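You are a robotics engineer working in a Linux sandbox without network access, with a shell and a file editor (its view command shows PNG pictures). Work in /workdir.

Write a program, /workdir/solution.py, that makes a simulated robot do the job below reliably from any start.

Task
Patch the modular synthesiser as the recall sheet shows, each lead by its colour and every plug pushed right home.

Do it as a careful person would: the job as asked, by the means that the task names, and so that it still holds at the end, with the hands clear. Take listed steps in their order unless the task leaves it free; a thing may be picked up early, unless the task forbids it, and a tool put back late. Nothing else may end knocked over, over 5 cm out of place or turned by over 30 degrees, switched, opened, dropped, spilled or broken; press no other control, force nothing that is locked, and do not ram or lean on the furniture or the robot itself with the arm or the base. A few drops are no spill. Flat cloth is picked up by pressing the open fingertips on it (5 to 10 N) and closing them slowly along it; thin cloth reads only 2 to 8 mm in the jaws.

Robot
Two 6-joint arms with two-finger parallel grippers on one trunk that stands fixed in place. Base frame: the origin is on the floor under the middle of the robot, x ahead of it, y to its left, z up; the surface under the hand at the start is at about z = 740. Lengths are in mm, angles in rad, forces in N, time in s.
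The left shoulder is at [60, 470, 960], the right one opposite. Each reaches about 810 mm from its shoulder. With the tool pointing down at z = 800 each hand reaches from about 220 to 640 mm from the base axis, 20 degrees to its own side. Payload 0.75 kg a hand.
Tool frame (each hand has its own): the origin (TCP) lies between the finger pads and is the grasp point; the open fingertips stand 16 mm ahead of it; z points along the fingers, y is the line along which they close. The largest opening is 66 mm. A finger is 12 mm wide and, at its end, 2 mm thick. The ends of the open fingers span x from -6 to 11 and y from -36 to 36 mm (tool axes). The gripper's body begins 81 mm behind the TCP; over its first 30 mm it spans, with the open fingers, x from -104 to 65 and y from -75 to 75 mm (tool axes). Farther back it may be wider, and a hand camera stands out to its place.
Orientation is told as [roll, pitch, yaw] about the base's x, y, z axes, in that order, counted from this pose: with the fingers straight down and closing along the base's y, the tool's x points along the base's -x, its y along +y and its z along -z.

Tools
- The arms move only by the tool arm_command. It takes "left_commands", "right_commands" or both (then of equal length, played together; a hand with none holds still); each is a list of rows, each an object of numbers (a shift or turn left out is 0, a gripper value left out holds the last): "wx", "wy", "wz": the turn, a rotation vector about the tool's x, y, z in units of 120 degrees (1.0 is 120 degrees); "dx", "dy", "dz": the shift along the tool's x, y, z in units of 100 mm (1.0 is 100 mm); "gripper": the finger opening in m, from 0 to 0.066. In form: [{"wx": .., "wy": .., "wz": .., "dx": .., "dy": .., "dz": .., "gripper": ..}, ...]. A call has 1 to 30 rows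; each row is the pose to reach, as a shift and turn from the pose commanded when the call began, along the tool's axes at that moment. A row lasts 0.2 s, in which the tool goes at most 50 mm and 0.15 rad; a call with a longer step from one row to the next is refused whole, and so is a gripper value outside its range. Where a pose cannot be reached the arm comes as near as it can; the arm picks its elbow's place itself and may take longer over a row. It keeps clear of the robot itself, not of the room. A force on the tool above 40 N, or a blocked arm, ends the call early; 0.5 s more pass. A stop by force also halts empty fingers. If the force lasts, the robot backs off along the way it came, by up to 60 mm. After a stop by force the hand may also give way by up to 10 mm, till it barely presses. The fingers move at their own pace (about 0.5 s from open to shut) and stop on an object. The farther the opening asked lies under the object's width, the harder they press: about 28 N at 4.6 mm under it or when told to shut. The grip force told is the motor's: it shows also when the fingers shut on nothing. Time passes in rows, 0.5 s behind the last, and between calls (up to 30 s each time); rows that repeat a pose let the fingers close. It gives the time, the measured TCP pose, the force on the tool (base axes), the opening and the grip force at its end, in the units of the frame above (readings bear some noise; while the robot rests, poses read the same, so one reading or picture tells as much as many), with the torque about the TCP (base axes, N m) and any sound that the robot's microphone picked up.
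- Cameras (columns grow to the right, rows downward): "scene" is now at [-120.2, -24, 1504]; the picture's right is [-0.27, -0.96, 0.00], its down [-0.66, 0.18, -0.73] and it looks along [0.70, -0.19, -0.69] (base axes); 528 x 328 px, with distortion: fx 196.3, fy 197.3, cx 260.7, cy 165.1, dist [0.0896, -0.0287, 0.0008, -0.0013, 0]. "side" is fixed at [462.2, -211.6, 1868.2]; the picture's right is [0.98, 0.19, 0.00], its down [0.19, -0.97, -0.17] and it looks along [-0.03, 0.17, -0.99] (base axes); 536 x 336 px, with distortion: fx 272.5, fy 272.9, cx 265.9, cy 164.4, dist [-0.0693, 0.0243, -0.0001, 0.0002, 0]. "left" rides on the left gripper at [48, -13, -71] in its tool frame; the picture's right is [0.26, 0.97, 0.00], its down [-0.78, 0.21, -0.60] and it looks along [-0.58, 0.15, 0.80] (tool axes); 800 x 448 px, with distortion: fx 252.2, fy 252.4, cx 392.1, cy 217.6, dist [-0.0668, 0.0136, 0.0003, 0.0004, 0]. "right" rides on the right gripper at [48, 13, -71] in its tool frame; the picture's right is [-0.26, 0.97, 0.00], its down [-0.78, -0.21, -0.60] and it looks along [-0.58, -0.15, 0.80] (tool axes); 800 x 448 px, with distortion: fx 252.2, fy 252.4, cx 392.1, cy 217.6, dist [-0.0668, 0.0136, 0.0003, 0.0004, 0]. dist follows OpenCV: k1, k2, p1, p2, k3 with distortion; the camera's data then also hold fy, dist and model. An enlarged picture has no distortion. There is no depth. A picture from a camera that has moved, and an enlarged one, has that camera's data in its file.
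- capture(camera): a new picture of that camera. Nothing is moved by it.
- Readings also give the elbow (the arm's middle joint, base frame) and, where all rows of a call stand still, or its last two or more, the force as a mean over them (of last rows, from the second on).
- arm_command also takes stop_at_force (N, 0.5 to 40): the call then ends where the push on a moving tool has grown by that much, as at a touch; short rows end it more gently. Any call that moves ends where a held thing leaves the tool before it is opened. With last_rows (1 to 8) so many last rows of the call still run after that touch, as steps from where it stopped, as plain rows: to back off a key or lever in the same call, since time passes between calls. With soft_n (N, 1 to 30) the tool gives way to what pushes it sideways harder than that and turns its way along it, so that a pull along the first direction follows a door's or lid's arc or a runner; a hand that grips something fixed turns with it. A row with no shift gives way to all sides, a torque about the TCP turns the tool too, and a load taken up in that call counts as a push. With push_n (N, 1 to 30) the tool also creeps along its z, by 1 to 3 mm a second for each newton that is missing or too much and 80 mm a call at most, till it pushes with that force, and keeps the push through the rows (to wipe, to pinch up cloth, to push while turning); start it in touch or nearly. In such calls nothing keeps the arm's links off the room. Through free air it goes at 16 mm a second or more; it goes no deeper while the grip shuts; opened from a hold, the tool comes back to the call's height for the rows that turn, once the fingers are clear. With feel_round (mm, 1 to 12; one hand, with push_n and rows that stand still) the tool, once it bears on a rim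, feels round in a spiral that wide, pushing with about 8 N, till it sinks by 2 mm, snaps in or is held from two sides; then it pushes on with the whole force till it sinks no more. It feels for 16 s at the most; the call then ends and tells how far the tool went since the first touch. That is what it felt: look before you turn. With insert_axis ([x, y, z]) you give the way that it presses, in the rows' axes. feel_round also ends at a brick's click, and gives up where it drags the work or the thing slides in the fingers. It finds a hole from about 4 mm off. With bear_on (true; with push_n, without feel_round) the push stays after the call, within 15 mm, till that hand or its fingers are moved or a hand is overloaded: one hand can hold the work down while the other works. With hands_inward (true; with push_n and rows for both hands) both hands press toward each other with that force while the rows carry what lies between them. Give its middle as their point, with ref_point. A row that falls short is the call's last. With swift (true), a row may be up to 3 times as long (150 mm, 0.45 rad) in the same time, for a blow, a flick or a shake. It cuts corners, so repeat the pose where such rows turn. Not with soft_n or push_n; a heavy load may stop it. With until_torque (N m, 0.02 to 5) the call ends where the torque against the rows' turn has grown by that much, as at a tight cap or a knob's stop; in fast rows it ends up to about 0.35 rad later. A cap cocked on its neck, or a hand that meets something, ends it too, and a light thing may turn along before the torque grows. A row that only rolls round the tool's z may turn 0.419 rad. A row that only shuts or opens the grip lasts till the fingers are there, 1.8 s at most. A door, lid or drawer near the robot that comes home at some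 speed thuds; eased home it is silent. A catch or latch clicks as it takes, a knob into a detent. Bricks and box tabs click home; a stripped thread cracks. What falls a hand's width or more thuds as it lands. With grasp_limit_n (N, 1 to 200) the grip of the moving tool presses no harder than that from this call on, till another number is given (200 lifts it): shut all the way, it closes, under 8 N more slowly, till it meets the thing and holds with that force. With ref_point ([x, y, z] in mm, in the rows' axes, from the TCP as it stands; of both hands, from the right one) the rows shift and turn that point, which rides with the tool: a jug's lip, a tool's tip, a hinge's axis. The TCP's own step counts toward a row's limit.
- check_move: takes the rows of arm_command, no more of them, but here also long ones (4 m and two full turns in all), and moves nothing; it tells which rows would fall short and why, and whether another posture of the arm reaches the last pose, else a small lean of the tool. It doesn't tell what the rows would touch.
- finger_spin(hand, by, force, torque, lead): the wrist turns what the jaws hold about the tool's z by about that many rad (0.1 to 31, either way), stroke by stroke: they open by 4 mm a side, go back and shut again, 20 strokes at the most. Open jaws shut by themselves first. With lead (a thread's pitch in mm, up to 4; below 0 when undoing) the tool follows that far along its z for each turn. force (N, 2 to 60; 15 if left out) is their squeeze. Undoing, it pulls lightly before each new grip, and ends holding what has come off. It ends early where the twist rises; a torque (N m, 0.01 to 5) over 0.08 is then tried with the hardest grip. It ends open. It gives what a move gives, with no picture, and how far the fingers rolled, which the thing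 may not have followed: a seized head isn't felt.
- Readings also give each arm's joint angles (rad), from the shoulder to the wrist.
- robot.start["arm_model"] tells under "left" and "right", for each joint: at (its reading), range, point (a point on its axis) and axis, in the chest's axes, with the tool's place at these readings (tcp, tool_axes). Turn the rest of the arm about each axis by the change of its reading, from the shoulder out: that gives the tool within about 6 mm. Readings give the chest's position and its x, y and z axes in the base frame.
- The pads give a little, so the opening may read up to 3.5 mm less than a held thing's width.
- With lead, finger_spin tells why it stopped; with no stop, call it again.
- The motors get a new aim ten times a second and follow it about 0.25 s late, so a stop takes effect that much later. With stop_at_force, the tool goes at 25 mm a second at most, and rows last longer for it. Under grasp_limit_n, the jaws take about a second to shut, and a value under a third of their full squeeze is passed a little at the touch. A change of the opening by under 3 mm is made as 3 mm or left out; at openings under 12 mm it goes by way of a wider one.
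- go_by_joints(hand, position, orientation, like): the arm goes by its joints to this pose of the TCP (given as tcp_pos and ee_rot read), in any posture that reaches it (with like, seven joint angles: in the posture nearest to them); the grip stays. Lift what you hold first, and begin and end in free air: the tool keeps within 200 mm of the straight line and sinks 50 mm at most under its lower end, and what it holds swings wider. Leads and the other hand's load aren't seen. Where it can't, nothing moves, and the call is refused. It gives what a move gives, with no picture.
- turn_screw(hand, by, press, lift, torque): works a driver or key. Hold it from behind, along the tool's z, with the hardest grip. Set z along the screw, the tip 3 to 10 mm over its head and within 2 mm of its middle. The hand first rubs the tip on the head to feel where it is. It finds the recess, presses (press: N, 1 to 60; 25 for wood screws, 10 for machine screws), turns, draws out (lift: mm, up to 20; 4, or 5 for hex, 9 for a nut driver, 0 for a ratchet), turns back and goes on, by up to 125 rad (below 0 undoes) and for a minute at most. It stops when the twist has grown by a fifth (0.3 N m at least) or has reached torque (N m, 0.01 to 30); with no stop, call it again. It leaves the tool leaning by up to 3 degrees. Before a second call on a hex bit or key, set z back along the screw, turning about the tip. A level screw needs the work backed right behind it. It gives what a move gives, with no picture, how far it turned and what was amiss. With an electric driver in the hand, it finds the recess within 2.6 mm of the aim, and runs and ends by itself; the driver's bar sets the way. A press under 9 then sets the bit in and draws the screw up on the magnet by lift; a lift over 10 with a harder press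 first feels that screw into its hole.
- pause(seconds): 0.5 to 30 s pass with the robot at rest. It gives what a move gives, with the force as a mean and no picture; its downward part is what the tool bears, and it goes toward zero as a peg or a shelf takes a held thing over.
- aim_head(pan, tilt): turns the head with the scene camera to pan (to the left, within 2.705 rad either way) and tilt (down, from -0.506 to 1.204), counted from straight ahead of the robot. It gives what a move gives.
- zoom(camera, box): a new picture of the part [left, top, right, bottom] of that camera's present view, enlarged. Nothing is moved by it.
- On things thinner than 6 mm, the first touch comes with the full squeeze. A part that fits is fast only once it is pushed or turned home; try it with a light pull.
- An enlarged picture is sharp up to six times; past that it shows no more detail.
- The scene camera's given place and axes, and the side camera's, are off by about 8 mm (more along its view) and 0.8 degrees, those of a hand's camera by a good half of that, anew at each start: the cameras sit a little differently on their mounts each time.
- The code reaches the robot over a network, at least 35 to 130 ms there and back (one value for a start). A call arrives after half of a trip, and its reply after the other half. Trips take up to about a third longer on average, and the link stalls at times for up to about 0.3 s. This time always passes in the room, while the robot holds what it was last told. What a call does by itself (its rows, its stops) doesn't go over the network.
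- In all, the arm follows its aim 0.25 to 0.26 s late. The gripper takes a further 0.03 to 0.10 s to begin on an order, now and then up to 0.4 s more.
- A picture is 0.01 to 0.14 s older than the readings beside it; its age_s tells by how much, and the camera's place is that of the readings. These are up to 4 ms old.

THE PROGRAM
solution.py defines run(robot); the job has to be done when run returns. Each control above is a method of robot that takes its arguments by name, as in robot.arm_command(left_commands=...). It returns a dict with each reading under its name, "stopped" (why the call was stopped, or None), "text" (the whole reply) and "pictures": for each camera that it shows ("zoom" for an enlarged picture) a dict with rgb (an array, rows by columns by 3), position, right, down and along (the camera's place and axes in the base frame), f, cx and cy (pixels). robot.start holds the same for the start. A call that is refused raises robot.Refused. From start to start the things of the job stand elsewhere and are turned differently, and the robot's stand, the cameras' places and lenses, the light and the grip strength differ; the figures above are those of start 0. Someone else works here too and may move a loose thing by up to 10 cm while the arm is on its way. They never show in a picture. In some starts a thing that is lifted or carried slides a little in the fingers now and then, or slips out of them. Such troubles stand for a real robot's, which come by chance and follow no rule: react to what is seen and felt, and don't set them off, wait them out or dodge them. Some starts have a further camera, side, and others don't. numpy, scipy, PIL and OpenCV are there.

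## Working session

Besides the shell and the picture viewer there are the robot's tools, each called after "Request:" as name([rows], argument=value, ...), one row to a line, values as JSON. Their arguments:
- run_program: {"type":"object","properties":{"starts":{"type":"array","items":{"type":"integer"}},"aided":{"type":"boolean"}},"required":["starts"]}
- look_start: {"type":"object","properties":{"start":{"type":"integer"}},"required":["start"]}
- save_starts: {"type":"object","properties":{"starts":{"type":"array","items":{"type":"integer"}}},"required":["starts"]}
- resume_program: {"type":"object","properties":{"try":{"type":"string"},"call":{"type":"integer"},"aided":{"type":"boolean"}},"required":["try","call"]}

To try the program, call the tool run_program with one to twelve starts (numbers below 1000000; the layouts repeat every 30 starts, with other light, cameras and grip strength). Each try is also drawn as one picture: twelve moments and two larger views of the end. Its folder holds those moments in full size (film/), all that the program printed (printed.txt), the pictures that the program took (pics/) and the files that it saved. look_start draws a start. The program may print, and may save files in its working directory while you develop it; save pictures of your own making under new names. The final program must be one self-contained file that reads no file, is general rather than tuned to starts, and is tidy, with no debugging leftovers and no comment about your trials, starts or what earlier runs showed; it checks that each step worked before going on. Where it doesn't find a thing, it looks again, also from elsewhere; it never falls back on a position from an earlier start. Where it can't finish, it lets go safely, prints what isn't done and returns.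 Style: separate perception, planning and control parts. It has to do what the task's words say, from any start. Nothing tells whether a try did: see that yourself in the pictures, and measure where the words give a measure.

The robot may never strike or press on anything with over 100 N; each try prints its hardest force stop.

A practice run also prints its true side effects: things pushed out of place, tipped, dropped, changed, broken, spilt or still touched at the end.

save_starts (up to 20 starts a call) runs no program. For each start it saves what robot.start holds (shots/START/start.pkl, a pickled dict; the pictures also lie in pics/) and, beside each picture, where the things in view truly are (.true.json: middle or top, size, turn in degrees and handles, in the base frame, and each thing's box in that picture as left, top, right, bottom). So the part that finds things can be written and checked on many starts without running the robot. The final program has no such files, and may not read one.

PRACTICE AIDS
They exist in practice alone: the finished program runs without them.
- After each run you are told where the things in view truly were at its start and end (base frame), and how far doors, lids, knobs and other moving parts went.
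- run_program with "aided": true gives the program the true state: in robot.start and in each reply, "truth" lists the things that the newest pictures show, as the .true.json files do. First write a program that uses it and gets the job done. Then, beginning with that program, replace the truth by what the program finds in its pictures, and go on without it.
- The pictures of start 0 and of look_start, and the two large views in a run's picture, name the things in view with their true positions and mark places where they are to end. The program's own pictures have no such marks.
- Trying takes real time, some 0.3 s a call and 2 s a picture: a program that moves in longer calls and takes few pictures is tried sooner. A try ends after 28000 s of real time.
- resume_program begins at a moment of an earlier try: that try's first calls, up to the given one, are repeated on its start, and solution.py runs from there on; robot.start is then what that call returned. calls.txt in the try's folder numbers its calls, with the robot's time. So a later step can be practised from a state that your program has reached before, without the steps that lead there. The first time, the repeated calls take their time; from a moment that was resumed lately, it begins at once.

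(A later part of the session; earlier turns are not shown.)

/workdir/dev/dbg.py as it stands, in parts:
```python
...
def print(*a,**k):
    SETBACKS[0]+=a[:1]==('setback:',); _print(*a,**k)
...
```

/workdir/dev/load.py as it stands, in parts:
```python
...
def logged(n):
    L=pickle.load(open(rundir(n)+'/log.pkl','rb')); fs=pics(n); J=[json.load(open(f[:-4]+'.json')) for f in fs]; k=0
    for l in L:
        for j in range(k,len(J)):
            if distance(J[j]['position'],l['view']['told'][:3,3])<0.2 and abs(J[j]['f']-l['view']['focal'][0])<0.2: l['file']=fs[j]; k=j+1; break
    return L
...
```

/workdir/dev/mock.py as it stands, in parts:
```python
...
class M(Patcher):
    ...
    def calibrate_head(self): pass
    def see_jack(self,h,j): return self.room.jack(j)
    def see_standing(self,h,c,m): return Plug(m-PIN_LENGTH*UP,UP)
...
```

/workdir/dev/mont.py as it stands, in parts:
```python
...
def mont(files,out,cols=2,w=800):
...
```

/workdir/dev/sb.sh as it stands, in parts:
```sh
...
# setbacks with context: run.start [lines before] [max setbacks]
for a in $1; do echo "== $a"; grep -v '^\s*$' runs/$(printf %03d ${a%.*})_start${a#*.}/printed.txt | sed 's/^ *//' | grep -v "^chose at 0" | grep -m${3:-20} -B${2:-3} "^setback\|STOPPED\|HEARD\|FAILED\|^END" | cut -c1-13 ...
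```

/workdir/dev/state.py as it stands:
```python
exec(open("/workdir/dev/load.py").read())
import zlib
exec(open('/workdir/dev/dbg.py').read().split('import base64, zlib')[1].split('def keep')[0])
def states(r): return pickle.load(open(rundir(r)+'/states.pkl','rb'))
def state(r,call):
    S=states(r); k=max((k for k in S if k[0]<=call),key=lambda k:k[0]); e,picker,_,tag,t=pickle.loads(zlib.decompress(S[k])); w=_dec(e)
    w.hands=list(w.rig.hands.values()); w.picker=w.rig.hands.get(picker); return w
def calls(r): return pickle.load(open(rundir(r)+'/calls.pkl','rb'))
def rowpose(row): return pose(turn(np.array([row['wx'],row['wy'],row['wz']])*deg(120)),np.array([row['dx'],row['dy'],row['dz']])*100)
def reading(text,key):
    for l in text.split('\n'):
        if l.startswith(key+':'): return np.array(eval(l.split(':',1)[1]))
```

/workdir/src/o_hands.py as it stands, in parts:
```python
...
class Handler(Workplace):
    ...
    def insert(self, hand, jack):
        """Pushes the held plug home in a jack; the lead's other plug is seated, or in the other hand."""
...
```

```bash
cd /workdir; for s in 124 126 135 136 158 162 148 125 145 122 130 127; do echo "== $s"; grep -E "setback|HEARD|tug|slip|^ *panel|hoisted" runs/063_start$s/printed.txt | cut -c1-130 | sed 's/^ *//' | head -$([ $s = 148 -o $s = 136 -o $s = 162 ] && echo 1 || echo 16); done
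```

```text
== 124
panel [ 445.8 -103.4  800. ] 7.824014620438355 0.4684324197695317
panel check 0.78 [-3.1  0.7]
hoisted True [ 301.2 -340.3 1234.9] [-1.1 -1.1 -2.5] 12.2
panel check 0.78 [0. 0.]
panel check 0.55 [0. 0.]
panel check 0.64 [0. 0.]
panel check 0.47 [0. 0.]
panel check 0.68 [0. 0.]
panel check 0.72 [0. 0.]
panel check 0.69 [0. 0.]
panel check 0.61 [0. 0.]
panel check 0.55 [0. 0.]
panel check 0.57 [0. 0.]
panel check 0.54 [0. 0.]
panel check 0.56 [0. 0.]
panel check 0.31 [-1.8 -1.3]
== 126
panel [407.1 -59.8 800. ] -1.1530660067465623 0.4187730689306969
panel check 0.28 [1. 1.] 0.76 [-20.    1.4] 0.5
panel check 0.76 [0. 0.]
panel check 0.66 [0. 0.]
panel check 0.64 [0. 0.]
panel check 0.70 [0. 0.]
panel check 0.59 [0. 0.]
panel check 0.52 [0. 0.]
panel check 0.51 [0. 0.]
panel check 0.65 [0. 0.]
panel check 0.50 [0. 0.]
panel check 0.62 [0. 0.]
tug [('left', array([396.6,  82.1, 821.8]), array([-0.6,  1.7,  0.4]))]
setback: something holds a hand back (stopped in row 2 (left hand): the force on the tool changed by as much as was asked; the com
tug [('left', array([399.4,  81.4, 821.2]), array([-0.2, -1.6, -0.1]))]
setback: something holds a hand back (stopped in row 3 (left hand): the force on the tool changed by as much as was asked; the com
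== 135
panel [434.3  68.2 800. ] -0.7163176317797835 0.3557758810642323
panel check 0.19 [-7.1 -6.9] 0.72 [ -7.2 -17.9] 0.5
panel check 0.56 [-0. -1.]
panel check 0.47 [0. 0.]
panel check 0.66 [0. 0.]
panel check 0.47 [-0. -1.]
panel check 0.67 [0. 0.]
setback: the right hand got a poor grip on the yellow plug
panel check 0.67 [0. 0.]
panel check 0.40 [-1.  0.]
panel check 0.53 [0. 0.]
panel check 0.65 [0. 0.]
panel check 0.55 [-0. -1.]
panel check 0.66 [0. 0.]
panel check 0.20 [0. 0.]
panel check 0.62 [0. 0.]
== 136
panel [329.2  13.7 800. ] -2.047451824033242 0.5858802069028343
== 158
panel [396.  -48.3 800. ] 0.22252784450629573 0.5622294836753322
panel check 0.58 [12.9  4.4]
hoisted True [ 304.6 -291.2 1236.2] [-2.  -1.  -2.6] 12.2
panel check 0.57 [0. 0.]
setback: the green plug has turned in the fingers
panel check 0.57 [0. 0.]
panel check 0.57 [0. 0.]
panel check 0.51 [0. 0.]
panel check 0.33 [ 0. -1.]
panel check 0.56 [0. 0.]
panel check 0.47 [0. 0.]
panel check 0.44 [0. 0.]
panel check 0.45 [0. 0.]
panel check 0.44 [0. 0.]
panel check 0.48 [0. 0.]
panel check 0.31 [-1. -0.]
== 162
panel [419.4  57.2 800. ] -3.920990558826827 0.32262291095597145
== 148
panel [360.5 -55.1 800. ] 4.707390162297958 0.4234434514085374
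== 125
panel [342.  -82.6 800. ] 2.6855204255635763 0.8477766340249294
panel check 0.12 [-5.1  5.9] 0.59 [ -5.5 -26.1] 1.1
panel check 0.59 [0. 0.]
panel check 0.28 [0. 0.]
panel check 0.45 [0. 0.]
panel check 0.57 [ 0.1 -1. ]
panel check 0.36 [0. 0.]
panel check 0.31 [-1.  -0.1]
panel check 0.56 [0. 0.]
panel check 0.27 [ 0.1 -2. ]
panel check 0.50 [0. 0.]
panel check 0.55 [0. 0.]
panel check 0.29 [ 0. -1.]
panel check 0.31 [ 0. -1.]
panel check 0.54 [0. 0.]
panel check 0.37 [1.  0.1]
== 145
panel [ 446.5 -110.4  800. ] 0.06633332363383918 0.6511544737785727
panel check 0.82 [-12.   9.]
panel check 0.82 [0. 0.]
panel check 0.68 [0. 0.]
panel check 0.64 [0. 0.]
panel check 0.54 [1. 1.]
panel check 0.78 [0. 0.]
panel check 0.73 [0. 0.]
panel check 0.66 [-1. -0.]
panel check 0.68 [0. 0.]
panel check 0.53 [0. 0.]
panel check 0.63 [0. 0.]
panel check 0.62 [-1. -0.]
panel check 0.31 [-1.  0.]
panel check 0.62 [0. 0.]
panel check 0.57 [0. 0.]
== 122
panel [284.6 -54.4 800. ] 4.460235078758694 0.46828433315643225
panel check 0.77 [-2.4  4.8]
HEARD heard: thud
hoisted True [ 311.6 -277.  1238.9] [-0.8 -0.9 -3.6] 12.2
panel check 0.76 [0. 0.]
panel check 0.41 [0. 0.]
tug [('right', array([319.2, -82.2, 825.3]), array([-0.9,  1.4,  0.1]))]
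setback: something holds a hand back (stopped in row 2 (right hand): the force on the tool changed by as much as was asked; the co
panel check 0.75 [0. 0.]
panel check 0.74 [0. 0.]
panel check 0.68 [ 0.1 -1. ]
hoisted True [ 160.7 -327.5 1238.3] [ 1.2 -1.9 -3.4] 12.2
panel check 0.74 [0. 0.]
setback: the green plug has turned in the fingers
panel check 0.74 [0. 0.]
panel check 0.74 [0. 0.]
== 130
panel [388.4  -6.2 800. ] -5.660818500985169 0.27853980534407774
panel check 0.79 [-2.9 -8.8]
hoisted True [ 376.  -258.8 1238.5] [-1.5 -1.5 -4. ] 12.1
panel check 0.78 [0. 0.]
setback: the green plug has turned in the fingers
panel check 0.79 [0. 0.]
setback: the green plug does not show in the right hand
panel check 0.79 [0. 0.]
panel check 0.78 [0. 0.]
panel check 0.47 [0. 0.]
panel check 0.50 [1.1 0.9]
panel check 0.45 [-0.1 -1. ]
panel check 0.75 [ 1.  -0.1]
panel check 0.71 [1.1 0.9]
panel check 0.60 [-0.1 -1. ]
panel check 0.55 [1.1 0.9]
== 127
panel [388.3 -43.5 800. ] 5.43025618856067 0.4625462953298216
panel check 0.69 [-9.9 -1.9]
panel check 0.70 [0. 0.]
panel check 0.31 [-0.1  1. ]
panel check 0.50 [0. 0.]
panel check 0.42 [0. 0.]
panel check 0.65 [0. 0.]
panel check 0.51 [0. 0.]
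panel check 0.42 [0. 0.]
panel check 0.63 [0. 0.]
panel check 0.31 [0. 0.]
tug [('right', array([414.6, -70.5, 826.6]), array([-0.5, -1.6,  0.6]))]
setback: something holds a hand back (stopped in row 2 (right hand): the force on the tool changed by as much as was asked; the co
panel check 0.57 [0. 0.]
panel check 0.53 [0. 0.]
panel check 0.55 [0. 0.]
```

```bash
cd /workdir; for s in 124 126 135 158 125 145 122 130 127; do echo "== $s"; grep -E "setback|HEARD|^ *tug|^ *slip" runs/063_start$s/printed.txt | sed 's/^ *//; s/array//g; s/(stopped in.*//' | cut -c1-100 | head -24; done
```

```text
== 124
tug [('right', ([ 436.5, -130.3,  826.7]), ([ 0.9, -0.5,  1. ]))]
setback: something holds a hand back 
tug [('right', ([ 438.2, -130.3,  823. ]), ([0.6, 0.9, 0.9]))]
setback: something holds a hand back 
tug [('right', ([ 441.8, -133.2,  818. ]), ([-1.1, -1.4,  0.8]))]
setback: something holds a hand back 
setback: the right hand has no room to slip out
setback: the right hand has no room to slip out
slip -208 45 150.0 20.0
tug [('right', ([373.8, -98.1, 832.6]), ([2. , 0.1, 1.5]))]
setback: something holds a hand back 
setback: the right hand has no room to slip out
slip -163 45 150.0 20.0
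tug [('right', ([ 372.2, -149.9,  829.1]), ([ 2.1, -2.4,  0.8]))]
setback: something holds a hand back 
slip 107 45 150.0 20.0
tug [('right', ([413. , -47.1, 826.6]), ([-0.2, -1.4,  0.6]))]
setback: something holds a hand back 
setback: the right hand has no room to slip out
slip -118 45 150.0 20.0
tug [('right', ([ 383.9, -182.5,  830.3]), ([2.3, 0.6, 0.7]))]
setback: something holds a hand back 
slip 62 45 100.0 20.0
== 126
tug [('left', ([396.6,  82.1, 821.8]), ([-0.6,  1.7,  0.4]))]
setback: something holds a hand back 
tug [('left', ([399.4,  81.4, 821.2]), ([-0.2, -1.6, -0.1]))]
setback: something holds a hand back 
setback: the right hand was stopped 
setback: the synthesiser has been shifted
tug [('right', ([386.3,  14.3, 823.7]), ([-0.7,  0.6,  1.2]))]
setback: something holds a hand back 
tug [('right', ([388.1,  13.8, 824.8]), ([-2.2, -2.2,  1.9]))]
setback: something holds a hand back 
setback: the purple plug is not where the left hand looked for it
HEARD heard: thud
setback: the purple plug is not where the left hand looked for it
setback: a free move was cut short 
setback: the right hand does not hold the purple plug
HEARD heard: thud
== 135
setback: the right hand got a poor grip on the yellow plug
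setback: the right hand got a poor grip on the red plug
== 158
setback: the green plug has turned in the fingers
setback: the synthesiser has been shifted
setback: the right hand got a poor grip on the yellow plug
== 125
== 145
setback: the right hand got a poor grip on the purple plug
tug [('right', ([ 386.7, -186.7,  820.4]), ([ 2. ,  0.6, -0.5]))]
setback: something holds a hand back 
== 122
HEARD heard: thud
tug [('right', ([319.2, -82.2, 825.3]), ([-0.9,  1.4,  0.1]))]
setback: something holds a hand back 
setback: the green plug has turned in the fingers
== 130
setback: the green plug has turned in the fingers
setback: the green plug does not show in the right hand
setback: the left hand got a poor grip on the blue plug
== 127
tug [('right', ([414.6, -70.5, 826.6]), ([-0.5, -1.6,  0.6]))]
setback: something holds a hand back 
```

```bash
cd /workdir; grep -nE "^ *>|setback|HEARD|^ *tug|^ *slip|STOPPED" runs/063_start136/printed.txt | awk '/>patch_lead purple/{f=1} f' | sed 's/array//g; s/(stopped in.*//' | cut -c1-120 | head -90
```

```text
451:>patch_lead purple t=1013 c=596
453:  >pick purple right t=1016 c=597
463:  >lift purple right t=1028 c=609
469:  >hand_over purple right t=1040 c=613
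479:setback: the left hand got a poor grip on the purple plug
480:  >recover purple t=1063 c=632
485:  >hand_over purple right t=1070 c=637
498:  >hang purple left t=1093 c=654
502:  >take purple right 11 t=1097 c=656
516:  >insert purple right 11 t=1107 c=666
538:    STOPPED stopped in row 2 (right hand): the force on the tool changed by as much as was asked; the 
539:    tug [('right', ([274.9, -81.7, 823.7]), ([-2.7, -0.8,  0.1]))]
540:setback: something holds a hand back 
541:  >recover purple t=1164 c=698
545:    STOPPED stopped in row 3 (right hand): the force on the tool changed by as much as was asked; the 
546:    tug [('right', ([274.4, -84.8, 829. ]), ([-1.3, -0.4,  0.6]))]
547:setback: something holds a hand back 
548:    STOPPED stopped in row 6 (right hand): the force on the tool changed by as much as was asked; the 
549:    tug [('right', ([281.3, -29.8, 870.8]), ([-1.2, -0.2, -1.3]))]
550:setback: something holds a hand back 
551:setback: the right hand has no room to slip out
552:setback: the right hand has no room to slip out
553:    slip 260 45 150.0 20.0
554:    STOPPED stopped in row 2 (right hand): the force on the tool changed by as much as was asked; the 
555:    tug [('right', ([277.2, -66.9, 820.1]), ([-1.2, -0.9,  2. ]))]
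556:setback: something holds a hand back 
557:setback: the right hand has no room to slip out
558:setback: the right hand has no room to slip out
559:setback: the right hand has no room to slip out
560:setback: the right hand has no room to slip out
561:setback: the right hand has no room to slip out
562:setback: the right hand has no room to slip out
563:    STOPPED stopped in row 2 (right hand): the force on the tool changed by as much as was asked; the 
564:    tug [('right', ([277.7, -65.7, 820.8]), ([-0.2, -0.8,  1.8]))]
565:setback: something holds a hand back 
566:    STOPPED stopped in row 5 (right hand): the force on the tool changed by as much as was asked; the 
567:    tug [('right', ([ 266.1, -100.5,  851.9]), ([-0.7,  0.8, -1.9]))]
568:setback: something holds a hand back 
569:    HEARD heard: pop
570:    STOPPED stopped in row 5 (right hand): the force on the tool changed by as much as was asked; the 
571:    tug [('right', ([ 300.2, -107.6, 1010.7]), ([-1.1, -1. ,  0.5]))]
572:setback: something holds a hand back 
575:  >hand_over purple left t=1215 c=716
577:    HEARD heard: thud
578:    STOPPED stopped in row 8 (left hand): the held thing left the tool; the commanded pose is now the 
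579:setback: a free move was cut short 
580:  >recover purple t=1225 c=722
581:setback: the left hand does not hold the purple plug
584:  >unplug purple right 11 t=1240 c=731
592:setback: the purple plug does not show in FILTER OUT
593:  >recover purple t=1258 c=746
595:>take_stock purple left False t=1270 c=754
597:>take_stock purple right False t=1276 c=758
599:>take_stock purple left True t=1282 c=763
601:>take_stock purple right True t=1301 c=776
603:>patch_lead blue t=1319 c=789
605:  >pick blue left t=1323 c=790
615:  >lift blue left t=1335 c=801
621:  >hang blue left t=1353 c=806
625:  >take blue right 3 t=1358 c=808
643:  >insert blue right 3 t=1382 c=823
668:  >hand_over blue left t=1438 c=854
682:  >insert blue right 13 t=1479 c=872
701:>take_stock blue left False t=1532 c=904
703:>take_stock blue left True t=1536 c=908
705:>take_stock blue right True t=1551 c=920
707:>inspect blue t=1569 c=933
721:>take_stock blue left False t=1582 c=948
723:>take_stock blue right False t=1587 c=952
725:>take_stock blue left True t=1594 c=957
727:>take_stock blue right True t=1611 c=970
729:>inspect blue t=1629 c=983
743:>take_stock blue left False t=1642 c=998
745:>take_stock blue right False t=1646 c=1002
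747:>take_stock blue left True t=1653 c=1007
749:>take_stock blue right True t=1670 c=1020
751:>inspect blue t=1688 c=1033
767:>take_stock blue left False t=1709 c=1052
769:>take_stock blue right False t=1714 c=1056
771:>take_stock blue left True t=1720 c=1061
773:>take_stock blue right True t=1738 c=1074
775:>inspect blue t=1756 c=1087
789:>take_stock blue left False t=1769 c=1102
791:>take_stock blue right False t=1773 c=1106
793:>take_stock blue left True t=1780 c=1111
795:>take_stock blue right True t=1797 c=1124
797:>inspect blue t=1816 c=1137
```

```bash
cd /workdir; cat dev/cl.py; cat dev/snap.py; grep -nE "^ *>|setback|HEARD|^ *tug|^ *slip|STOPPED" runs/063_start124/printed.txt | sed 's/array//g; s/(stopped in.*//; s/the force on the tool changed.*//' | cut -c1-120 | awk '/tug/{f=1} {if(!f){a=b;b=$0}else{if(!g){print a; print b; g=1} print}}' | head -60
```

```text
# cl.py run.start a b : motion calls with poses and forces
exec(open('/workdir/dev/state.py').read())
r,a,b=sys.argv[1],int(sys.argv[2]),int(sys.argv[3])
for n,name,k,text,before in calls(r):
    if a<=n<=b and name=='arm_command':
        sides=[s for s in SIDES if s+'_commands' in k]
        print(n,f"t={float(text.split('t:')[1].split()[0]):.0f}",len(k[sides[0]+'_commands']),'bear' if 'push_n' in k else '',*[f"{s[0]} {reading(text,s+'_tcp_pos').round().astype(int)} F{reading(text,s+'_contact_force').round().astype(int)} g{float(reading(text,s+'_finger_gap')):.0f}" for s in sides],*[l[:50] for l in text.split('\n') if 'heard' in l or 'stopped' in l])
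# snapshots: run.start nth-snapshot-list
exec(open("/workdir/dev/load.py").read())
sys.path.insert(0,'/workdir'); from dev.mont import mont
ims=[]
for a in sys.argv[3:]:
    r,ts=a.split(':'); L=[l for l in logged(r) if l['tag']=='snap']
    for t in ts.split(','):
        cam='side' if t.endswith('s') else 'scene'; t=float(t.rstrip('s')); l=min([l for l in L if l['cam']==cam] or L,key=lambda l:abs(l['t']-t))
        im=cv2.imread(l['file']); im=(np.sqrt(im/255.)*265).clip(0,255).astype(np.uint8) if im.mean()<70 else im
        cv2.putText(im,f"{r} {l['what']} {l['t']:.0f}",(5,20),0,0.6,(0,255,255),2); ims.append(im)
mont(ims,'/workdir/tmp/m.png',int(sys.argv[1]),int(sys.argv[2]))
340:  >insert red right 7 t=750 c=422
363:    STOPPED stopped in row 3 (right hand): 
364:    tug [('right', ([ 436.5, -130.3,  826.7]), ([ 0.9, -0.5,  1. ]))]
365:setback: something holds a hand back 
366:  >recover red t=795 c=455
369:    STOPPED stopped in row 3 (right hand): 
370:    tug [('right', ([ 438.2, -130.3,  823. ]), ([0.6, 0.9, 0.9]))]
371:setback: something holds a hand back 
372:    STOPPED stopped in row 2 (right hand): 
373:    tug [('right', ([ 441.8, -133.2,  818. ]), ([-1.1, -1.4,  0.8]))]
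374:setback: something holds a hand back 
375:setback: the right hand has no room to slip out
376:setback: the right hand has no room to slip out
377:    slip -208 45 150.0 20.0
378:    STOPPED stopped in row 7 (right hand): 
379:    tug [('right', ([373.8, -98.1, 832.6]), ([2. , 0.1, 1.5]))]
380:setback: something holds a hand back 
381:setback: the right hand has no room to slip out
382:    slip -163 45 150.0 20.0
383:    STOPPED stopped in row 5 (right hand): 
384:    tug [('right', ([ 372.2, -149.9,  829.1]), ([ 2.1, -2.4,  0.8]))]
385:setback: something holds a hand back 
386:    slip 107 45 150.0 20.0
387:    STOPPED stopped in row 7 (right hand): 
388:    tug [('right', ([413. , -47.1, 826.6]), ([-0.2, -1.4,  0.6]))]
389:setback: something holds a hand back 
390:setback: the right hand has no room to slip out
391:    slip -118 45 150.0 20.0
392:    STOPPED stopped in row 6 (right hand): 
393:    tug [('right', ([ 383.9, -182.5,  830.3]), ([2.3, 0.6, 0.7]))]
394:setback: something holds a hand back 
395:    slip 62 45 100.0 20.0
398:  >hand_over red left t=862 c=473
412:  >insert red right 9 t=889 c=488
426:>take_stock red left False t=929 c=512
428:>patch_lead purple t=934 c=516
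430:  >pick purple right t=936 c=517
440:  >lift purple right t=950 c=530
446:  >hand_over purple right t=962 c=534
459:  >hang purple left t=985 c=548
463:  >take purple right 11 t=988 c=550
479:  >insert purple right 11 t=1004 c=563
499:  >hand_over purple left t=1042 c=584
513:  >insert purple right 12 t=1091 c=601
527:>take_stock purple right False t=1131 c=624
529:>patch_lead blue t=1136 c=628
531:  >pick blue left t=1138 c=629
541:  >lift blue left t=1151 c=641
547:  >hang blue left t=1169 c=646
551:  >take blue right 3 t=1174 c=648
565:  >insert blue right 3 t=1186 c=658
584:  >hand_over blue left t=1220 c=676
598:  >insert blue right 13 t=1268 c=696
614:>inspect blue t=1316 c=720
```

```bash
cd /workdir; python3 dev/cl.py 63.124 445 474; python3 - <<'E'
exec(open('/workdir/dev/state.py').read())
for n,name,k,text,before in calls('63.124'):
    if n in (452,): print(k); print(text)
E
python3 dev/snap.py 2 600 63.124:795,795s
```

```text
445 t=783 10 bear r [ 447 -118  845] F[-4 -3 13] g12
446 t=785 10 bear r [ 447 -118  840] F[-2  0 14] g12
447 t=788 10 bear r [ 447 -117  834] F[-4 -1 23] g12 heard: snap
448 t=791 12 bear r [ 446 -118  834] F[2 2 2] g12
449 t=792 1  r [ 445 -120  832] F[1 1 1] g24
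450 t=794 5  r [ 438 -119  838] F[1 0 1] g23 stopped in row 3 (right hand): the force on the to
451 t=795 5  r [ 445 -121  828] F[-2 -3  2] g24
457 t=796 1  r [ 445 -121  828] F[-2 -2  2] g24
458 t=798 6  r [ 440 -119  834] F[1 1 1] g23 stopped in row 3 (right hand): the force on the to
459 t=800 5  r [ 443 -121  828] F[-4 -3  5] g23
460 t=809 13  r [ 444 -122  829] F[-1 -1  1] g24 stopped in row 2 (right hand): the force on the to
461 t=810 4  r [ 444 -122  828] F[-1 -2  3] g24
462 t=815 10  r [377 -96 838] F[2 0 2] g23 stopped in row 7 (right hand): the force on the to
463 t=819 14  r [ 428 -112  828] F[-3 -2  3] g23
464 t=823 10  r [ 377 -145  838] F[ 2 -2  1] g23 stopped in row 5 (right hand): the force on the to
465 t=826 11  r [ 425 -107  828] F[-3 -2  4] g23
466 t=831 11  r [413 -41 833] F[ 0 -1  1] g23 stopped in row 7 (right hand): the force on the to
467 t=834 14  r [418 -93 828] F[0 2 3] g24
468 t=839 10  r [ 389 -173  841] F[2 1 1] g23 stopped in row 6 (right hand): the force on the to
469 t=841 10  r [ 407 -112  829] F[-2 -3  2] g24
470 t=846 9  r [445 -22 846] F[-1 -5  2] g23
471 t=857 14  r [ 315 -141  975] F[ 1  2 -1] g24
472 t=862 19  r [ 331 -439 1060] F[0 1 2] g24
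474 t=867 18  l [ 403 -105 1037] F[-4  3  0] g5
```

View /workdir/tmp/m.png

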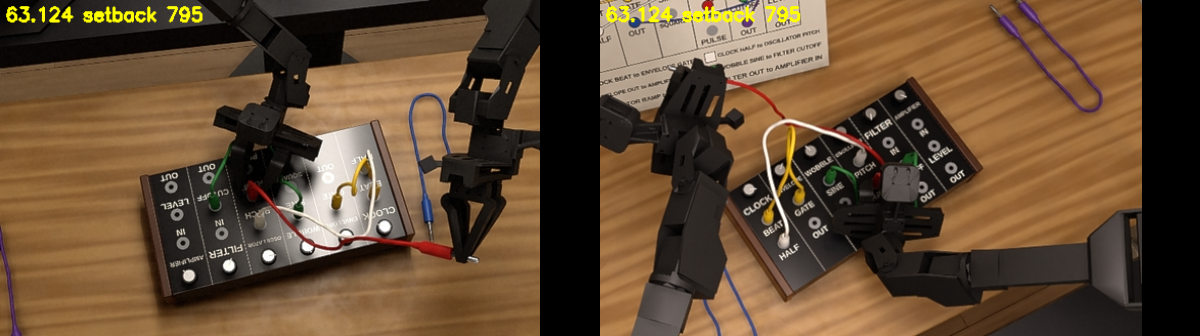

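```bash
cd /workdir; python3 dev/cl.py 63.136 688 722; python3 dev/snap.py 2 600 63.136:1164,1164s,1225,1225s
```

```text
688 t=1151 10 bear r [282 -76 836] F[-2  0 18] g13
689 t=1154 10 bear r [283 -76 827] F[ 0  1 20] g13
690 t=1156 10 bear r [282 -76 819] F[-1  3 28] g13 heard: snap
691 t=1159 12 bear r [282 -77 819] F[-1 -1  4] g12
692 t=1160 1  r [281 -76 819] F[-1  0  1] g24
693 t=1162 5  r [277 -85 822] F[-3 -1  0] g24 stopped in row 2 (right hand): the force on the to
694 t=1164 6  r [280 -74 817] F[-2  0  3] g24
700 t=1165 1  r [280 -74 817] F[-1 -2  2] g24
701 t=1167 6  r [276 -88 827] F[-1  0  1] g24 stopped in row 3 (right hand): the force on the to
702 t=1169 6  r [280 -70 817] F[-1 -3  4] g24
703 t=1182 18  r [284 -33 869] F[-1  0 -1] g24 stopped in row 6 (right hand): the force on the to
704 t=1185 10  r [280 -68 817] F[0 2 6] g24
705 t=1186 15  r [279 -70 818] F[-1 -1  2] g24 stopped in row 2 (right hand): the force on the to
706 t=1187 4  r [281 -65 817] F[ 0 -2  4] g24
707 t=1188 1  r [281 -65 817] F[ 0 -1  4] g24
708 t=1190 6  r [280 -69 819] F[ 0 -1  2] g24 stopped in row 2 (right hand): the force on the to
709 t=1191 4  r [280 -61 816] F[-2 -1  4] g24
710 t=1193 7  r [275 -64 866] F[ 0  2 -6] g24
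711 t=1200 12  r [ 269 -104  850] F[-1  1 -2] g24 stopped in row 5 (right hand): the force on the to
712 t=1203 10  r [281 -67 864] F[-2 -3 -1] g24
713 t=1209 26  r [274 -62 985] F[-1  1 -2] g24 heard: pop
714 t=1212 9  r [ 304 -110 1010] F[-1 -1  0] g24 stopped in row 5 (right hand): the force on the to
715 t=1215 10  r [275 -62 980] F[0 0 2] g24
717 t=1223 10  r [ 362 -174  997] F[-1  2 -2] g24
718 t=1225 12  r [ 365 -396 1038] F[ 1  0 -3] g24 heard: thud stopped in row 8 (left hand): the held thing left 
```

View /workdir/tmp/m.png

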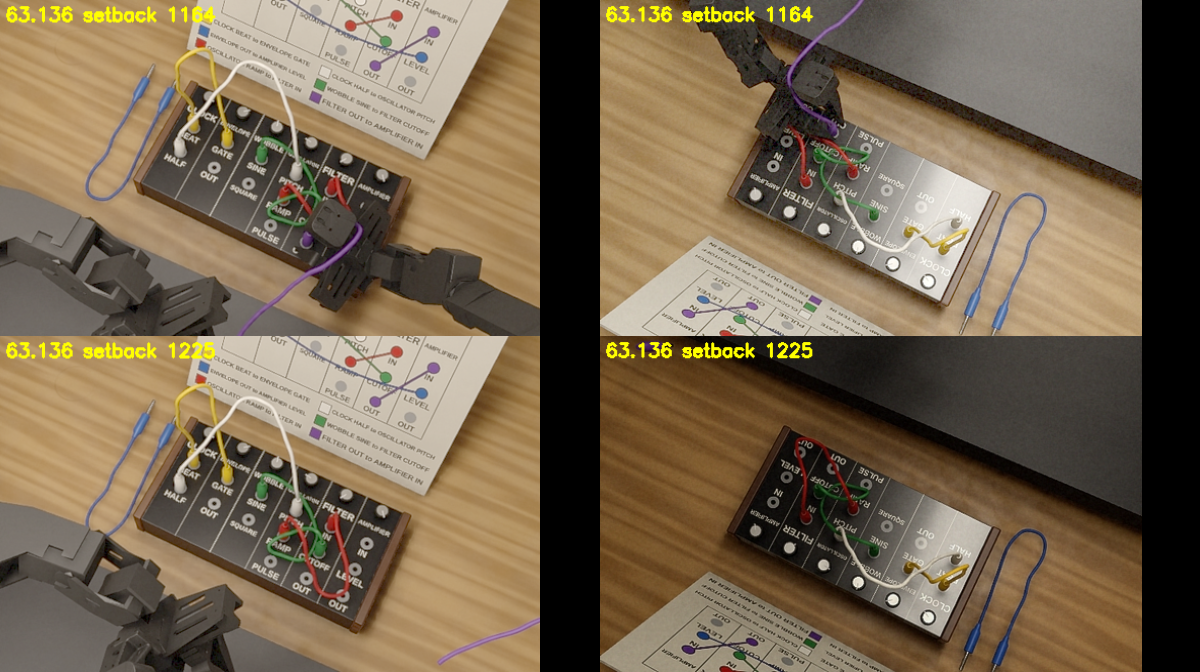

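```bash
cd /workdir; grep -nE "^ *>(patch_lead|hoist|insert|unplug|reseat|inspect)|setback|HEARD|^ *tug|^ *slip|hoisted" runs/063_start162/printed.txt | sed 's/array//g; s/(stopped in.*//; s/the force on the tool changed.*//; s/  */ /g' | cut -c1-100 | head -80
```

```text
8:>patch_lead green t=90 c=53
20: >hoist green right t=104 c=66
23: hoisted True [ 386.2 -197. 1234.1] [-3.1 -2.4 -4.2] 12.2
25:setback: the synthesiser has been shifted
34:setback: the green plug has turned in the fingers
41:>patch_lead green t=149 c=97
108: >insert green left 4 t=268 c=164
127: >insert green right 10 t=300 c=183
144:>patch_lead yellow t=349 c=212
195: >insert yellow left 2 t=414 c=257
214: tug [('left', ([444.2, 126.1, 821.4]), ([-0.7, -0.1, 1.1]))]
215:setback: something holds a hand back 
220: tug [('left', ([446.3, 128.7, 823.6]), ([-0.4, 0.6, 0.6]))]
221:setback: something holds a hand back 
223: tug [('left', ([441.4, 120.1, 817.5]), ([-0.5, -1.1, -1.2]))]
224:setback: something holds a hand back 
225:setback: the left hand has no room to slip out
226:setback: the left hand has no room to slip out
227: slip -287 45 150.0 20.0
241:setback: the left hand got a poor grip on the yellow plug
261: >insert yellow left 0 t=567 c=334
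278: tug [('left', ([462. , 188.6, 828. ]), ([-1.9, 1.1, 1.4]))]
279:setback: something holds a hand back 
284:>patch_lead white t=634 c=372
320: >insert white left 6 t=679 c=402
353: >insert white left 1 t=764 c=440
371:>patch_lead red t=813 c=469
409: >insert red right 7 t=862 c=503
443: >insert red right 9 t=951 c=543
460:>patch_lead purple t=998 c=571
486:setback: the left hand can't reach [ 335. -40. 1439.]
536: >insert purple right 12 t=1115 c=653
555: >insert purple left 11 t=1173 c=672
577:setback: the purple plug did not go home in FILTER OUT
583:setback: the synthesiser has been shifted
585: >insert purple left 11 t=1236 c=703
611:setback: the purple plug did not go home in FILTER OUT
617: >insert purple left 11 t=1293 c=739
641:setback: the purple plug did not go home in FILTER OUT
646:setback: the synthesiser has been shifted
648: >insert purple left 11 t=1338 c=772
673:setback: the purple plug did not go home in FILTER OUT
679: >insert purple left 11 t=1388 c=808
706:setback: the purple plug did not go home in FILTER OUT
711:setback: the synthesiser has been shifted
713: >insert purple left 11 t=1440 c=846
720:setback: the purple plug has slid in the fingers
754: >insert purple left 11 t=1517 c=892
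782:setback: the purple plug did not go home in FILTER OUT
788: >insert purple left 11 t=1580 c=934
813:setback: the purple plug did not go home in FILTER OUT
819: >insert purple left 11 t=1630 c=971
843:>patch_lead blue t=1698 c=1013
855: >hoist blue left t=1713 c=1027
858: hoisted True [ 288.2 336.9 1235.8] [-0.7 0.8 -2.3] 12.2
860:setback: the synthesiser has been shifted
869:setback: the blue plug has turned in the fingers
876:>patch_lead blue t=1756 c=1058
930: >insert blue left 3 t=1839 c=1113
952: >insert blue right 13 t=1892 c=1141
970:>inspect blue t=1948 c=1169
992:>inspect blue t=1966 c=1193
1014:>inspect blue t=1983 c=1217
1047:>inspect blue t=2046 c=1262
1069:>inspect blue t=2063 c=1286
```

```bash
cd /workdir; grep -nE "^ *>(patch_lead|hoist|insert|unplug|reseat|inspect)|setback|HEARD|^ *tug|^ *slip|hoisted" runs/063_start148/printed.txt | sed 's/array//g; s/(stopped in.*//; s/the force on the tool changed.*//; s/  */ /g' | cut -c1-100 | head -70
```

```text
8:>patch_lead green t=91 c=53
20: >hoist green right t=107 c=67
23: hoisted True [ 304.4 -295.6 1235.4] [-0.2 -1.6 -2.3] 12.0
25:setback: the synthesiser has been shifted
27:setback: the green plug does not show in the right hand
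33:setback: the green plug has turned in the fingers
40:>patch_lead green t=154 c=98
105: >insert green left 4 t=244 c=158
130: >insert green right 10 t=301 c=188
147:>patch_lead yellow t=355 c=219
159: >hoist yellow left t=371 c=233
163: hoisted False [408.9 97.9 914.6] [ 0.2 -0.6 -3.8] 12.0
166: hoisted False [386.8 118.8 915.4] [ 1.6 -1.4 -5.2] 12.0
168: HEARD heard: thud
170: hoisted False [ 271.9 235.5 1238.7] [-0.8 0.5 -2.8] 0.0
171:setback: the yellow lead did not come out from under the synthesiser
174:setback: the synthesiser has been shifted
183:>patch_lead yellow t=456 c=287
188:setback: the yellow plug is not where the left hand looked for it
199:>patch_lead yellow t=534 c=337
204:setback: the yellow plug is not where the left hand looked for it
215:>patch_lead yellow t=611 c=387
222:setback: the left hand was stopped 
233:>patch_lead yellow t=719 c=443
237:setback: no posture was found to pick up the yellow lead
248:>patch_lead yellow t=801 c=488
253:setback: the yellow plug is not where the left hand looked for it
264:>patch_lead yellow t=910 c=540
270:setback: the left hand was stopped 
281:>patch_lead purple t=1034 c=594
332: >insert purple right 11 t=1175 c=647
374:setback: the purple plug does not find the hole
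382: >insert purple right 11 t=1276 c=721
392:setback: the synthesiser has been shifted
399:setback: the synthesiser has been shifted
401: >insert purple right 11 t=1286 c=733
411:setback: the synthesiser has been shifted
418:setback: the synthesiser has been shifted
420: >insert purple right 11 t=1294 c=745
448:setback: the purple plug did not go home in FILTER OUT
456: >insert purple right 11 t=1351 c=780
485:setback: the purple plug did not go home in FILTER OUT
493: >insert purple right 11 t=1403 c=818
525:setback: the purple plug did not go home in FILTER OUT
545:>patch_lead yellow t=1624 c=916
550:setback: the yellow plug is not where the left hand looked for it
561:>patch_lead yellow t=1773 c=973
566:setback: the yellow plug is not where the left hand looked for it
577:>patch_lead yellow t=1897 c=1026
584:setback: the left hand was stopped 
595:>patch_lead yellow t=2076 c=1090
601:setback: the left hand was stopped 
612:>patch_lead yellow t=2234 c=1147
617:setback: the yellow plug is not where the left hand looked for it
628:>patch_lead yellow t=2417 c=1208
634:setback: the left hand was stopped (None)
646:>patch_lead yellow t=2604 c=1270
651:setback: the yellow plug is not where the left hand looked for it
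662:>patch_lead purple t=2756 c=1326
699: >insert purple right 11 t=2874 c=1366
734: >insert purple right 12 t=3020 c=1416
755:>patch_lead red t=3182 c=1477
804: >insert red left 7 t=3361 c=1537
815:setback: the synthesiser has been shifted
822:setback: the synthesiser has been shifted
824: >insert red left 7 t=3394 c=1553
835:setback: the synthesiser has been shifted
842:setback: the synthesiser has been shifted
844: >insert red left 7 t=3420 c=1568
876:setback: the red plug did not go home in OSCILLATOR RAMP
```

```bash
cd /workdir; sed -n 555,584p runs/063_start162/printed.txt | sed 's/  */ /g' | cut -c1-110; sed -n 819,842p runs/063_start162/printed.txt | sed 's/  */ /g' | cut -c1-110; python3 dev/snap.py 3 500 63.162:130s,1230s,1230,1285s,1435s,2125s
```

```text
 >insert purple left 11 t=1173 c=672
 chose at 0.24
 azimuth -36 [ 1.2 0.6 1.9 -1.6 0.5 2.2]
 grip#223 left 0.3 0.89
 holds at 52.3 slant 51.3 [0.1 4.4] 12.4
 panel check 0.48 [0. 0.]
 panel check 0.32 [ 1. -0.3]
 jack 0.64 [-0.3 0.2 1.1]
 grip#226 left 0.3 0.89
 holds at 52.4 slant 51.4 [0. 4.3] 12.4
 probe [-0. 0.8 -2.8] [-1.5 1. 1.7]
 probe [ 0.1 0. -7.3] [0.1 1.9 1.7]
 push 8 17.0 [-1.8 4.3 7.3] False
 push 14 11.2 [-1. 3.3 10.9] False
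 push 19 8.1 [-0.4 3.4 16.4] False
 push 24 2.4 [-0.5 4.4 22.1] False
 push 29 1.8 [-0.5 5.6 27.7] False
 push 30 1.6 [ 1.6 2.9 30.9] False
 >draw_out purple left 11 t=1224 c=692
 pull 1 -25.752139601018143 [ 2.1 -3.6 -12.9]
 pull 2 -24.435885408070817 [ 0.2 -1.6 -19.1]
 pull 3 28.12260914548517 [ 1. 0.4 -2.1]
setback: the purple plug did not go home in FILTER OUT
 >recover purple t=1236 c=701
 grip#229 left 0.3 0.76
 grip#229 left 4.0 0.86
 holds at 51.1 slant 55.8 [0.1 5.5] 12.2
 panel check 0.49 [-6.2 6.5]
setback: the synthesiser has been shifted
 plan purple [('left', 11)]
 >insert purple left 11 t=1630 c=971
 chose at 4.26
 azimuth -92 [ 0.8 0.5 2.1 2. 0.6 -2.5]
 grip#295 left 0.3 0.73
 holds at 50.2 slant 52.9 [0.1 5.9] 12.2
 panel check 0.48 [-3.7 7.2]
 jack 0.00 [0. 0. 0.]
 panel check 0.43 [-3.7 7.2]
 grip#299 left 0.3 0.82
 holds at 49.9 slant 53.0 [0.2 6.3] 12.2
 sidestep [0.9 0.3 0. ]
 probe [ 0.7 -1.1 -1. ] [0.3 1. 3.9]
 probe [ 0.8 -1.2 -1.1] [-0.1 2.4 6.3]
 probe [ 0.8 -1.2 -1.1] [-1.4 5.4 8.7]
 probe [ 0.5 0.3 -4. ] [-0.5 0.9 1. ]
 push 8 19.1 [-0.2 3.5 5.2] False
 push 14 15.4 [-0.9 4.9 12.6] False
 push 19 11.4 [-0.8 5.4 17.1] False
 push 24 7.8 [-1. 5.2 22.5] False
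 push 29 3.7 [-0.7 4.2 27.7] False
 push 30 2.7 [-0.2 3.5 31.6] False
 push 30 2.6 [ 0.7 0.7 32.4] False
>take_stock purple right False t=1693 c=1009
 lying right {} {}
```

View /workdir/tmp/m.png

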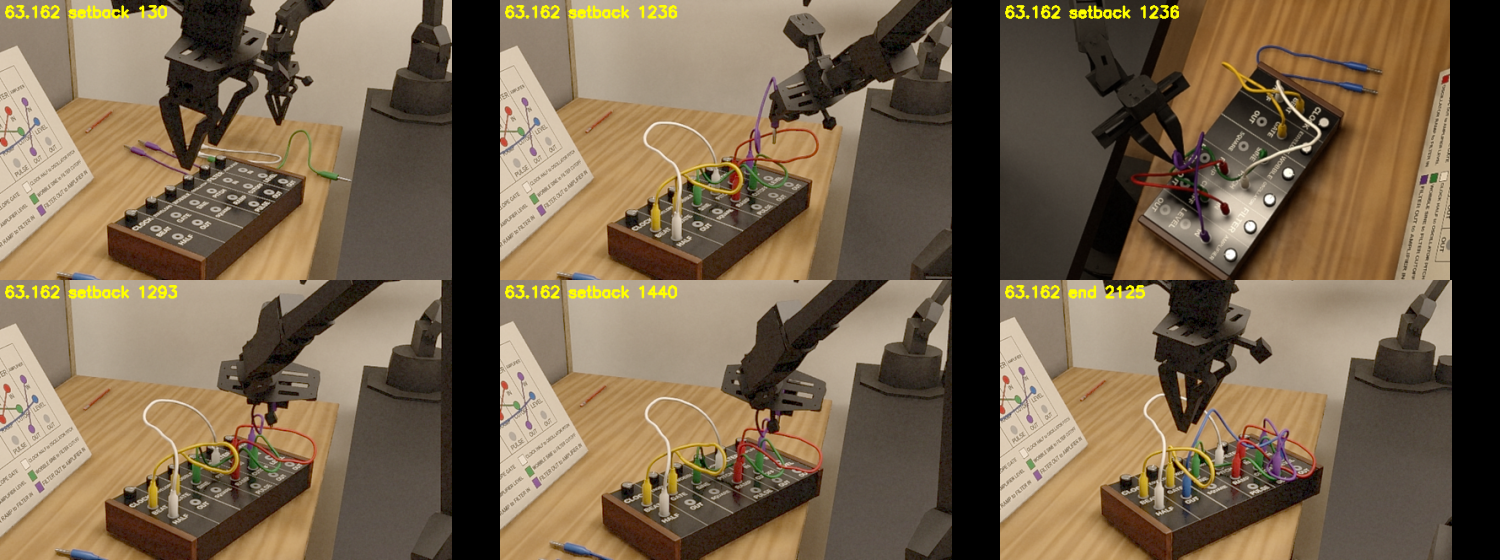

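```bash
cd /workdir; grep -E ">insert|push " runs/063_start162/printed.txt | sed 's/  */ /g; s/\[.*\]//; s/push //; s/False//; s/t=.*//' | tr '\n' ' ' | sed 's/>insert/\n/g'; echo; sed -n 1069,1092p runs/063_start162/printed.txt | tail -3 | cut -c1-400; ls runs/063_start162/film | tail -4; python3 - <<'E'
import pickle,numpy as np
for s in (162,148):
    c=pickle.load(open(f'/workdir/runs/063_start{s}/cal.pkl','rb')); P=c['P']; print(s,P[:3,3],np.degrees(np.arctan2(P[1,0],P[0,0])))
E
```

```text
 
 green left 4   8 10.6    14 0.2  True  
 green right 10   8 11.5    14 9.7    19 -0.3  True  
 yellow left 2   8 17.2    14 12.1    19 3.2    24 -0.7  True  
 yellow left 0   8 12.9    14 11.6    19 10.2    24 -0.3  True  
 white left 6   8 17.6    14 9.5    19 3.0    24 -1.4  True  
 white left 1   8 18.4    14 12.6    19 9.6    24 -0.5  True  
 red right 7   8 11.1    14 10.2    19 8.9    24 -1.6  True  
 red right 9   8 11.2    14 6.2    19 -0.8  True  
 purple right 12   8 10.7    14 9.1    19 -1.5  True  
 purple left 11   8 17.0    14 11.2    19 8.1    24 2.4    29 1.8    30 1.6    
 purple left 11   8 19.1    14 14.0    19 10.7    24 9.6    29 6.7    30 6.3    
 purple left 11   8 18.3    14 13.5    19 11.0    24 9.4    29 3.1    30 2.9    
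 purple left 11   8 18.1    14 12.8    19 10.4    24 9.4    29 4.1    30 3.6    
 purple left 11   8 19.8    14 17.7    19 11.7    24 9.7    29 6.9    30 6.3    
 purple left 11   
 purple left 11   8 17.1    14 12.1    19 10.8    24 9.8    29 3.8    30 3.6    
 purple left 11   8 14.1    14 11.8    19 10.5    24 4.6    29 3.9    30 3.7    
 purple left 11   8 19.1    14 15.4    19 11.4    24 7.8    29 3.7    30 2.7    30 2.6    
 blue left 3   8 11.1    14 9.1    19 -0.9  True  
 blue right 13   8 10.9    14 9.0    19 3.2    24 -1.6  True 
  standing blue 0.81 [-3.8 -0.1  0.9] [1.4 0.8]
  panel check 0.40 [0. 0.]
  panel check 0.55 [0. 0.]
08_1527s.png
09_1838s.png
10_1949s.png
11_2126s.png
162 [352.00681414  95.33106649 800.        ] -33.97099055882675
148 [248.74057081 -34.80880787 800.        ] -0.5426098377019708
```

View /workdir/runs/063_start162/film.png

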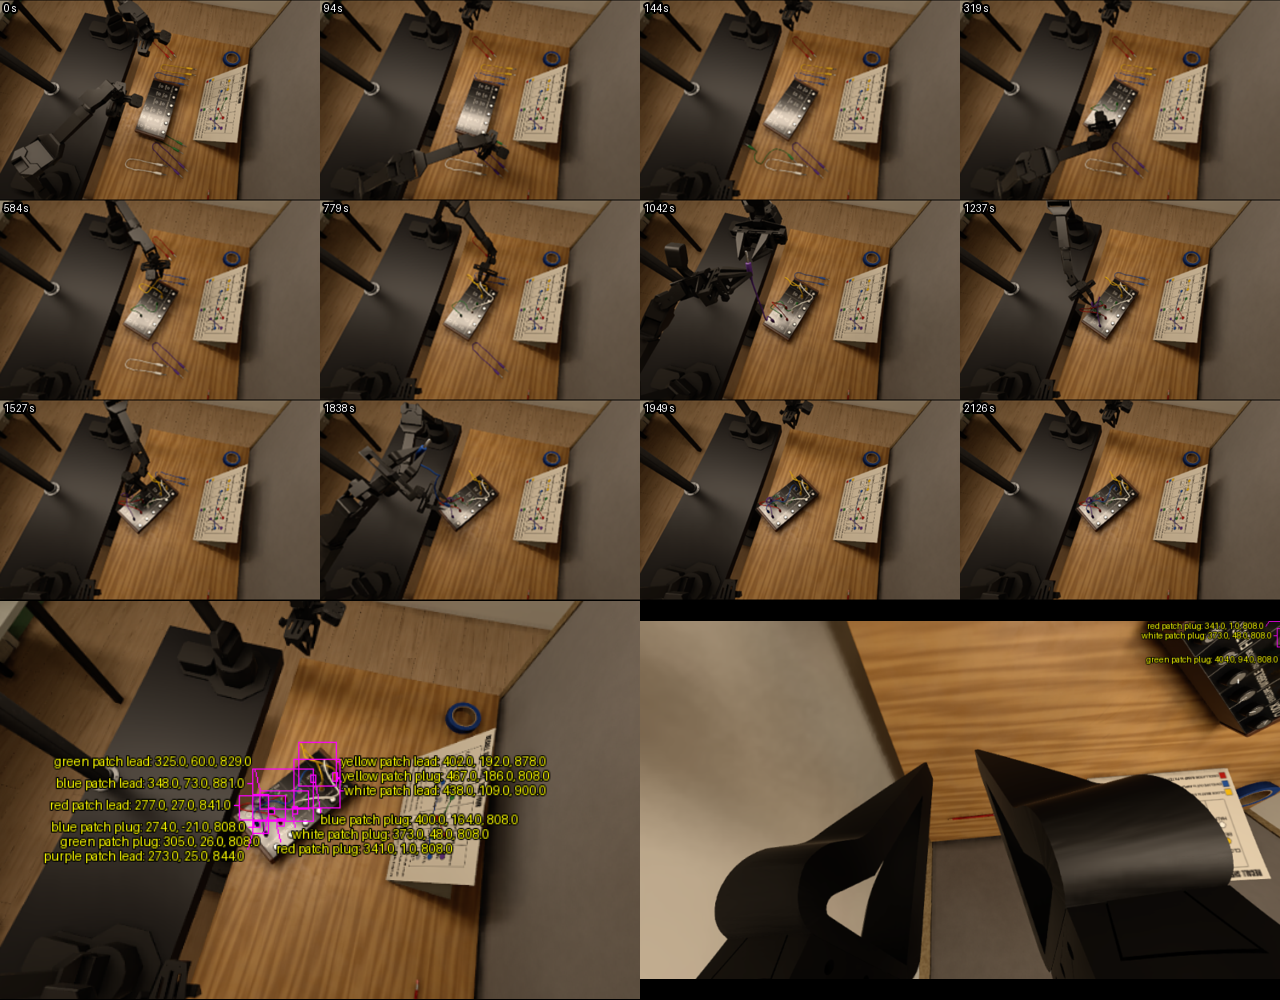

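```bash
cd /workdir; cat dev/load.py | head -40; python3 - <<'E'
exec(open("/workdir/dev/load.py").read())
sys.path.insert(0,'/workdir'); from dev.mont import mont
L=logged('63.162'); ims=[]
for l in L:
    if l['tag']=='see_jack' and 1173<l['t']<1690:
        im=cv2.imread(l['file']); cv2.putText(im,f"{l['t']:.0f}",(5,30),0,1,(0,255,255),2); ims.append(im)
print(len(ims)); mont(ims[:8],'/workdir/tmp/m.png',4,380)
E
```

```text
note=lambda *a:None
import glob, pickle, sys, time, json
for _f in sorted(glob.glob('/workdir/src/*.py')): exec(compile(open(_f).read(),_f,'exec'))
np.set_printoptions(precision=2,suppress=True,linewidth=200)
def start(i): return pickle.load(open(f'/workdir/shots/{i}/start.pkl','rb'))
def rundir(n):
    a=str(n).split('.'); return sorted(glob.glob(f'/workdir/runs/{int(a[0]):03d}_start{a[1] if len(a)>1 else "*"}'))[0]
def pic(f):
    d=json.load(open(f[:-4]+'.json')); d['rgb']=cv2.imread(f)[...,::-1]; return View(d)
def pics(n,pat='*'): return sorted(glob.glob(rundir(n)+f'/pics/{pat}.png'),key=lambda f:int(f.split('/')[-1].split('_')[0]))
def save(name,im): cv2.imwrite('/workdir/tmp/'+name,np.clip(im,0,255).astype(np.uint8)[...,::-1] if im.ndim==3 else np.clip(im,0,255).astype(np.uint8))
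def logged(n):
    L=pickle.load(open(rundir(n)+'/log.pkl','rb')); fs=pics(n); J=[json.load(open(f[:-4]+'.json')) for f in fs]; k=0
    for l in L:
        for j in range(k,len(J)):
            if distance(J[j]['position'],l['view']['told'][:3,3])<0.2 and abs(J[j]['f']-l['view']['focal'][0])<0.2: l['file']=fs[j]; k=j+1; break
    return L
def asview(l):
    v=View.__new__(View); v.__dict__.update(l['view']); v.rgb=np.ascontiguousarray(cv2.imread(l['file'])[...,::-1].astype(np.float32)/l['tint'],np.float32); return v
def drawplug(v,plug,im=None,col=(0,255,0)):
    im=np.clip(v.rgb*1.3,0,255).astype(np.uint8).copy() if im is None else im
    for u in v.project(plug_outline(plug,v.eye)[0]):
        if np.all(np.abs(u)<5000): cv2.circle(im,(int(round(u[0]*8)),int(round(u[1]*8))),10,col,-1,cv2.LINE_AA,3)
    return im
def unwarp(v,plug,res=8):
    c=plug.at(40.); side=unit(np.cross(plug.axis,c-v.eye)); F=pose(np.c_[side,plug.axis,np.cross(side,plug.axis)],plug.tip)
    return v.flatten(v.rgb,F,np.arange(-10,10,1/res),np.arange(-5,85,1/res))
8
```

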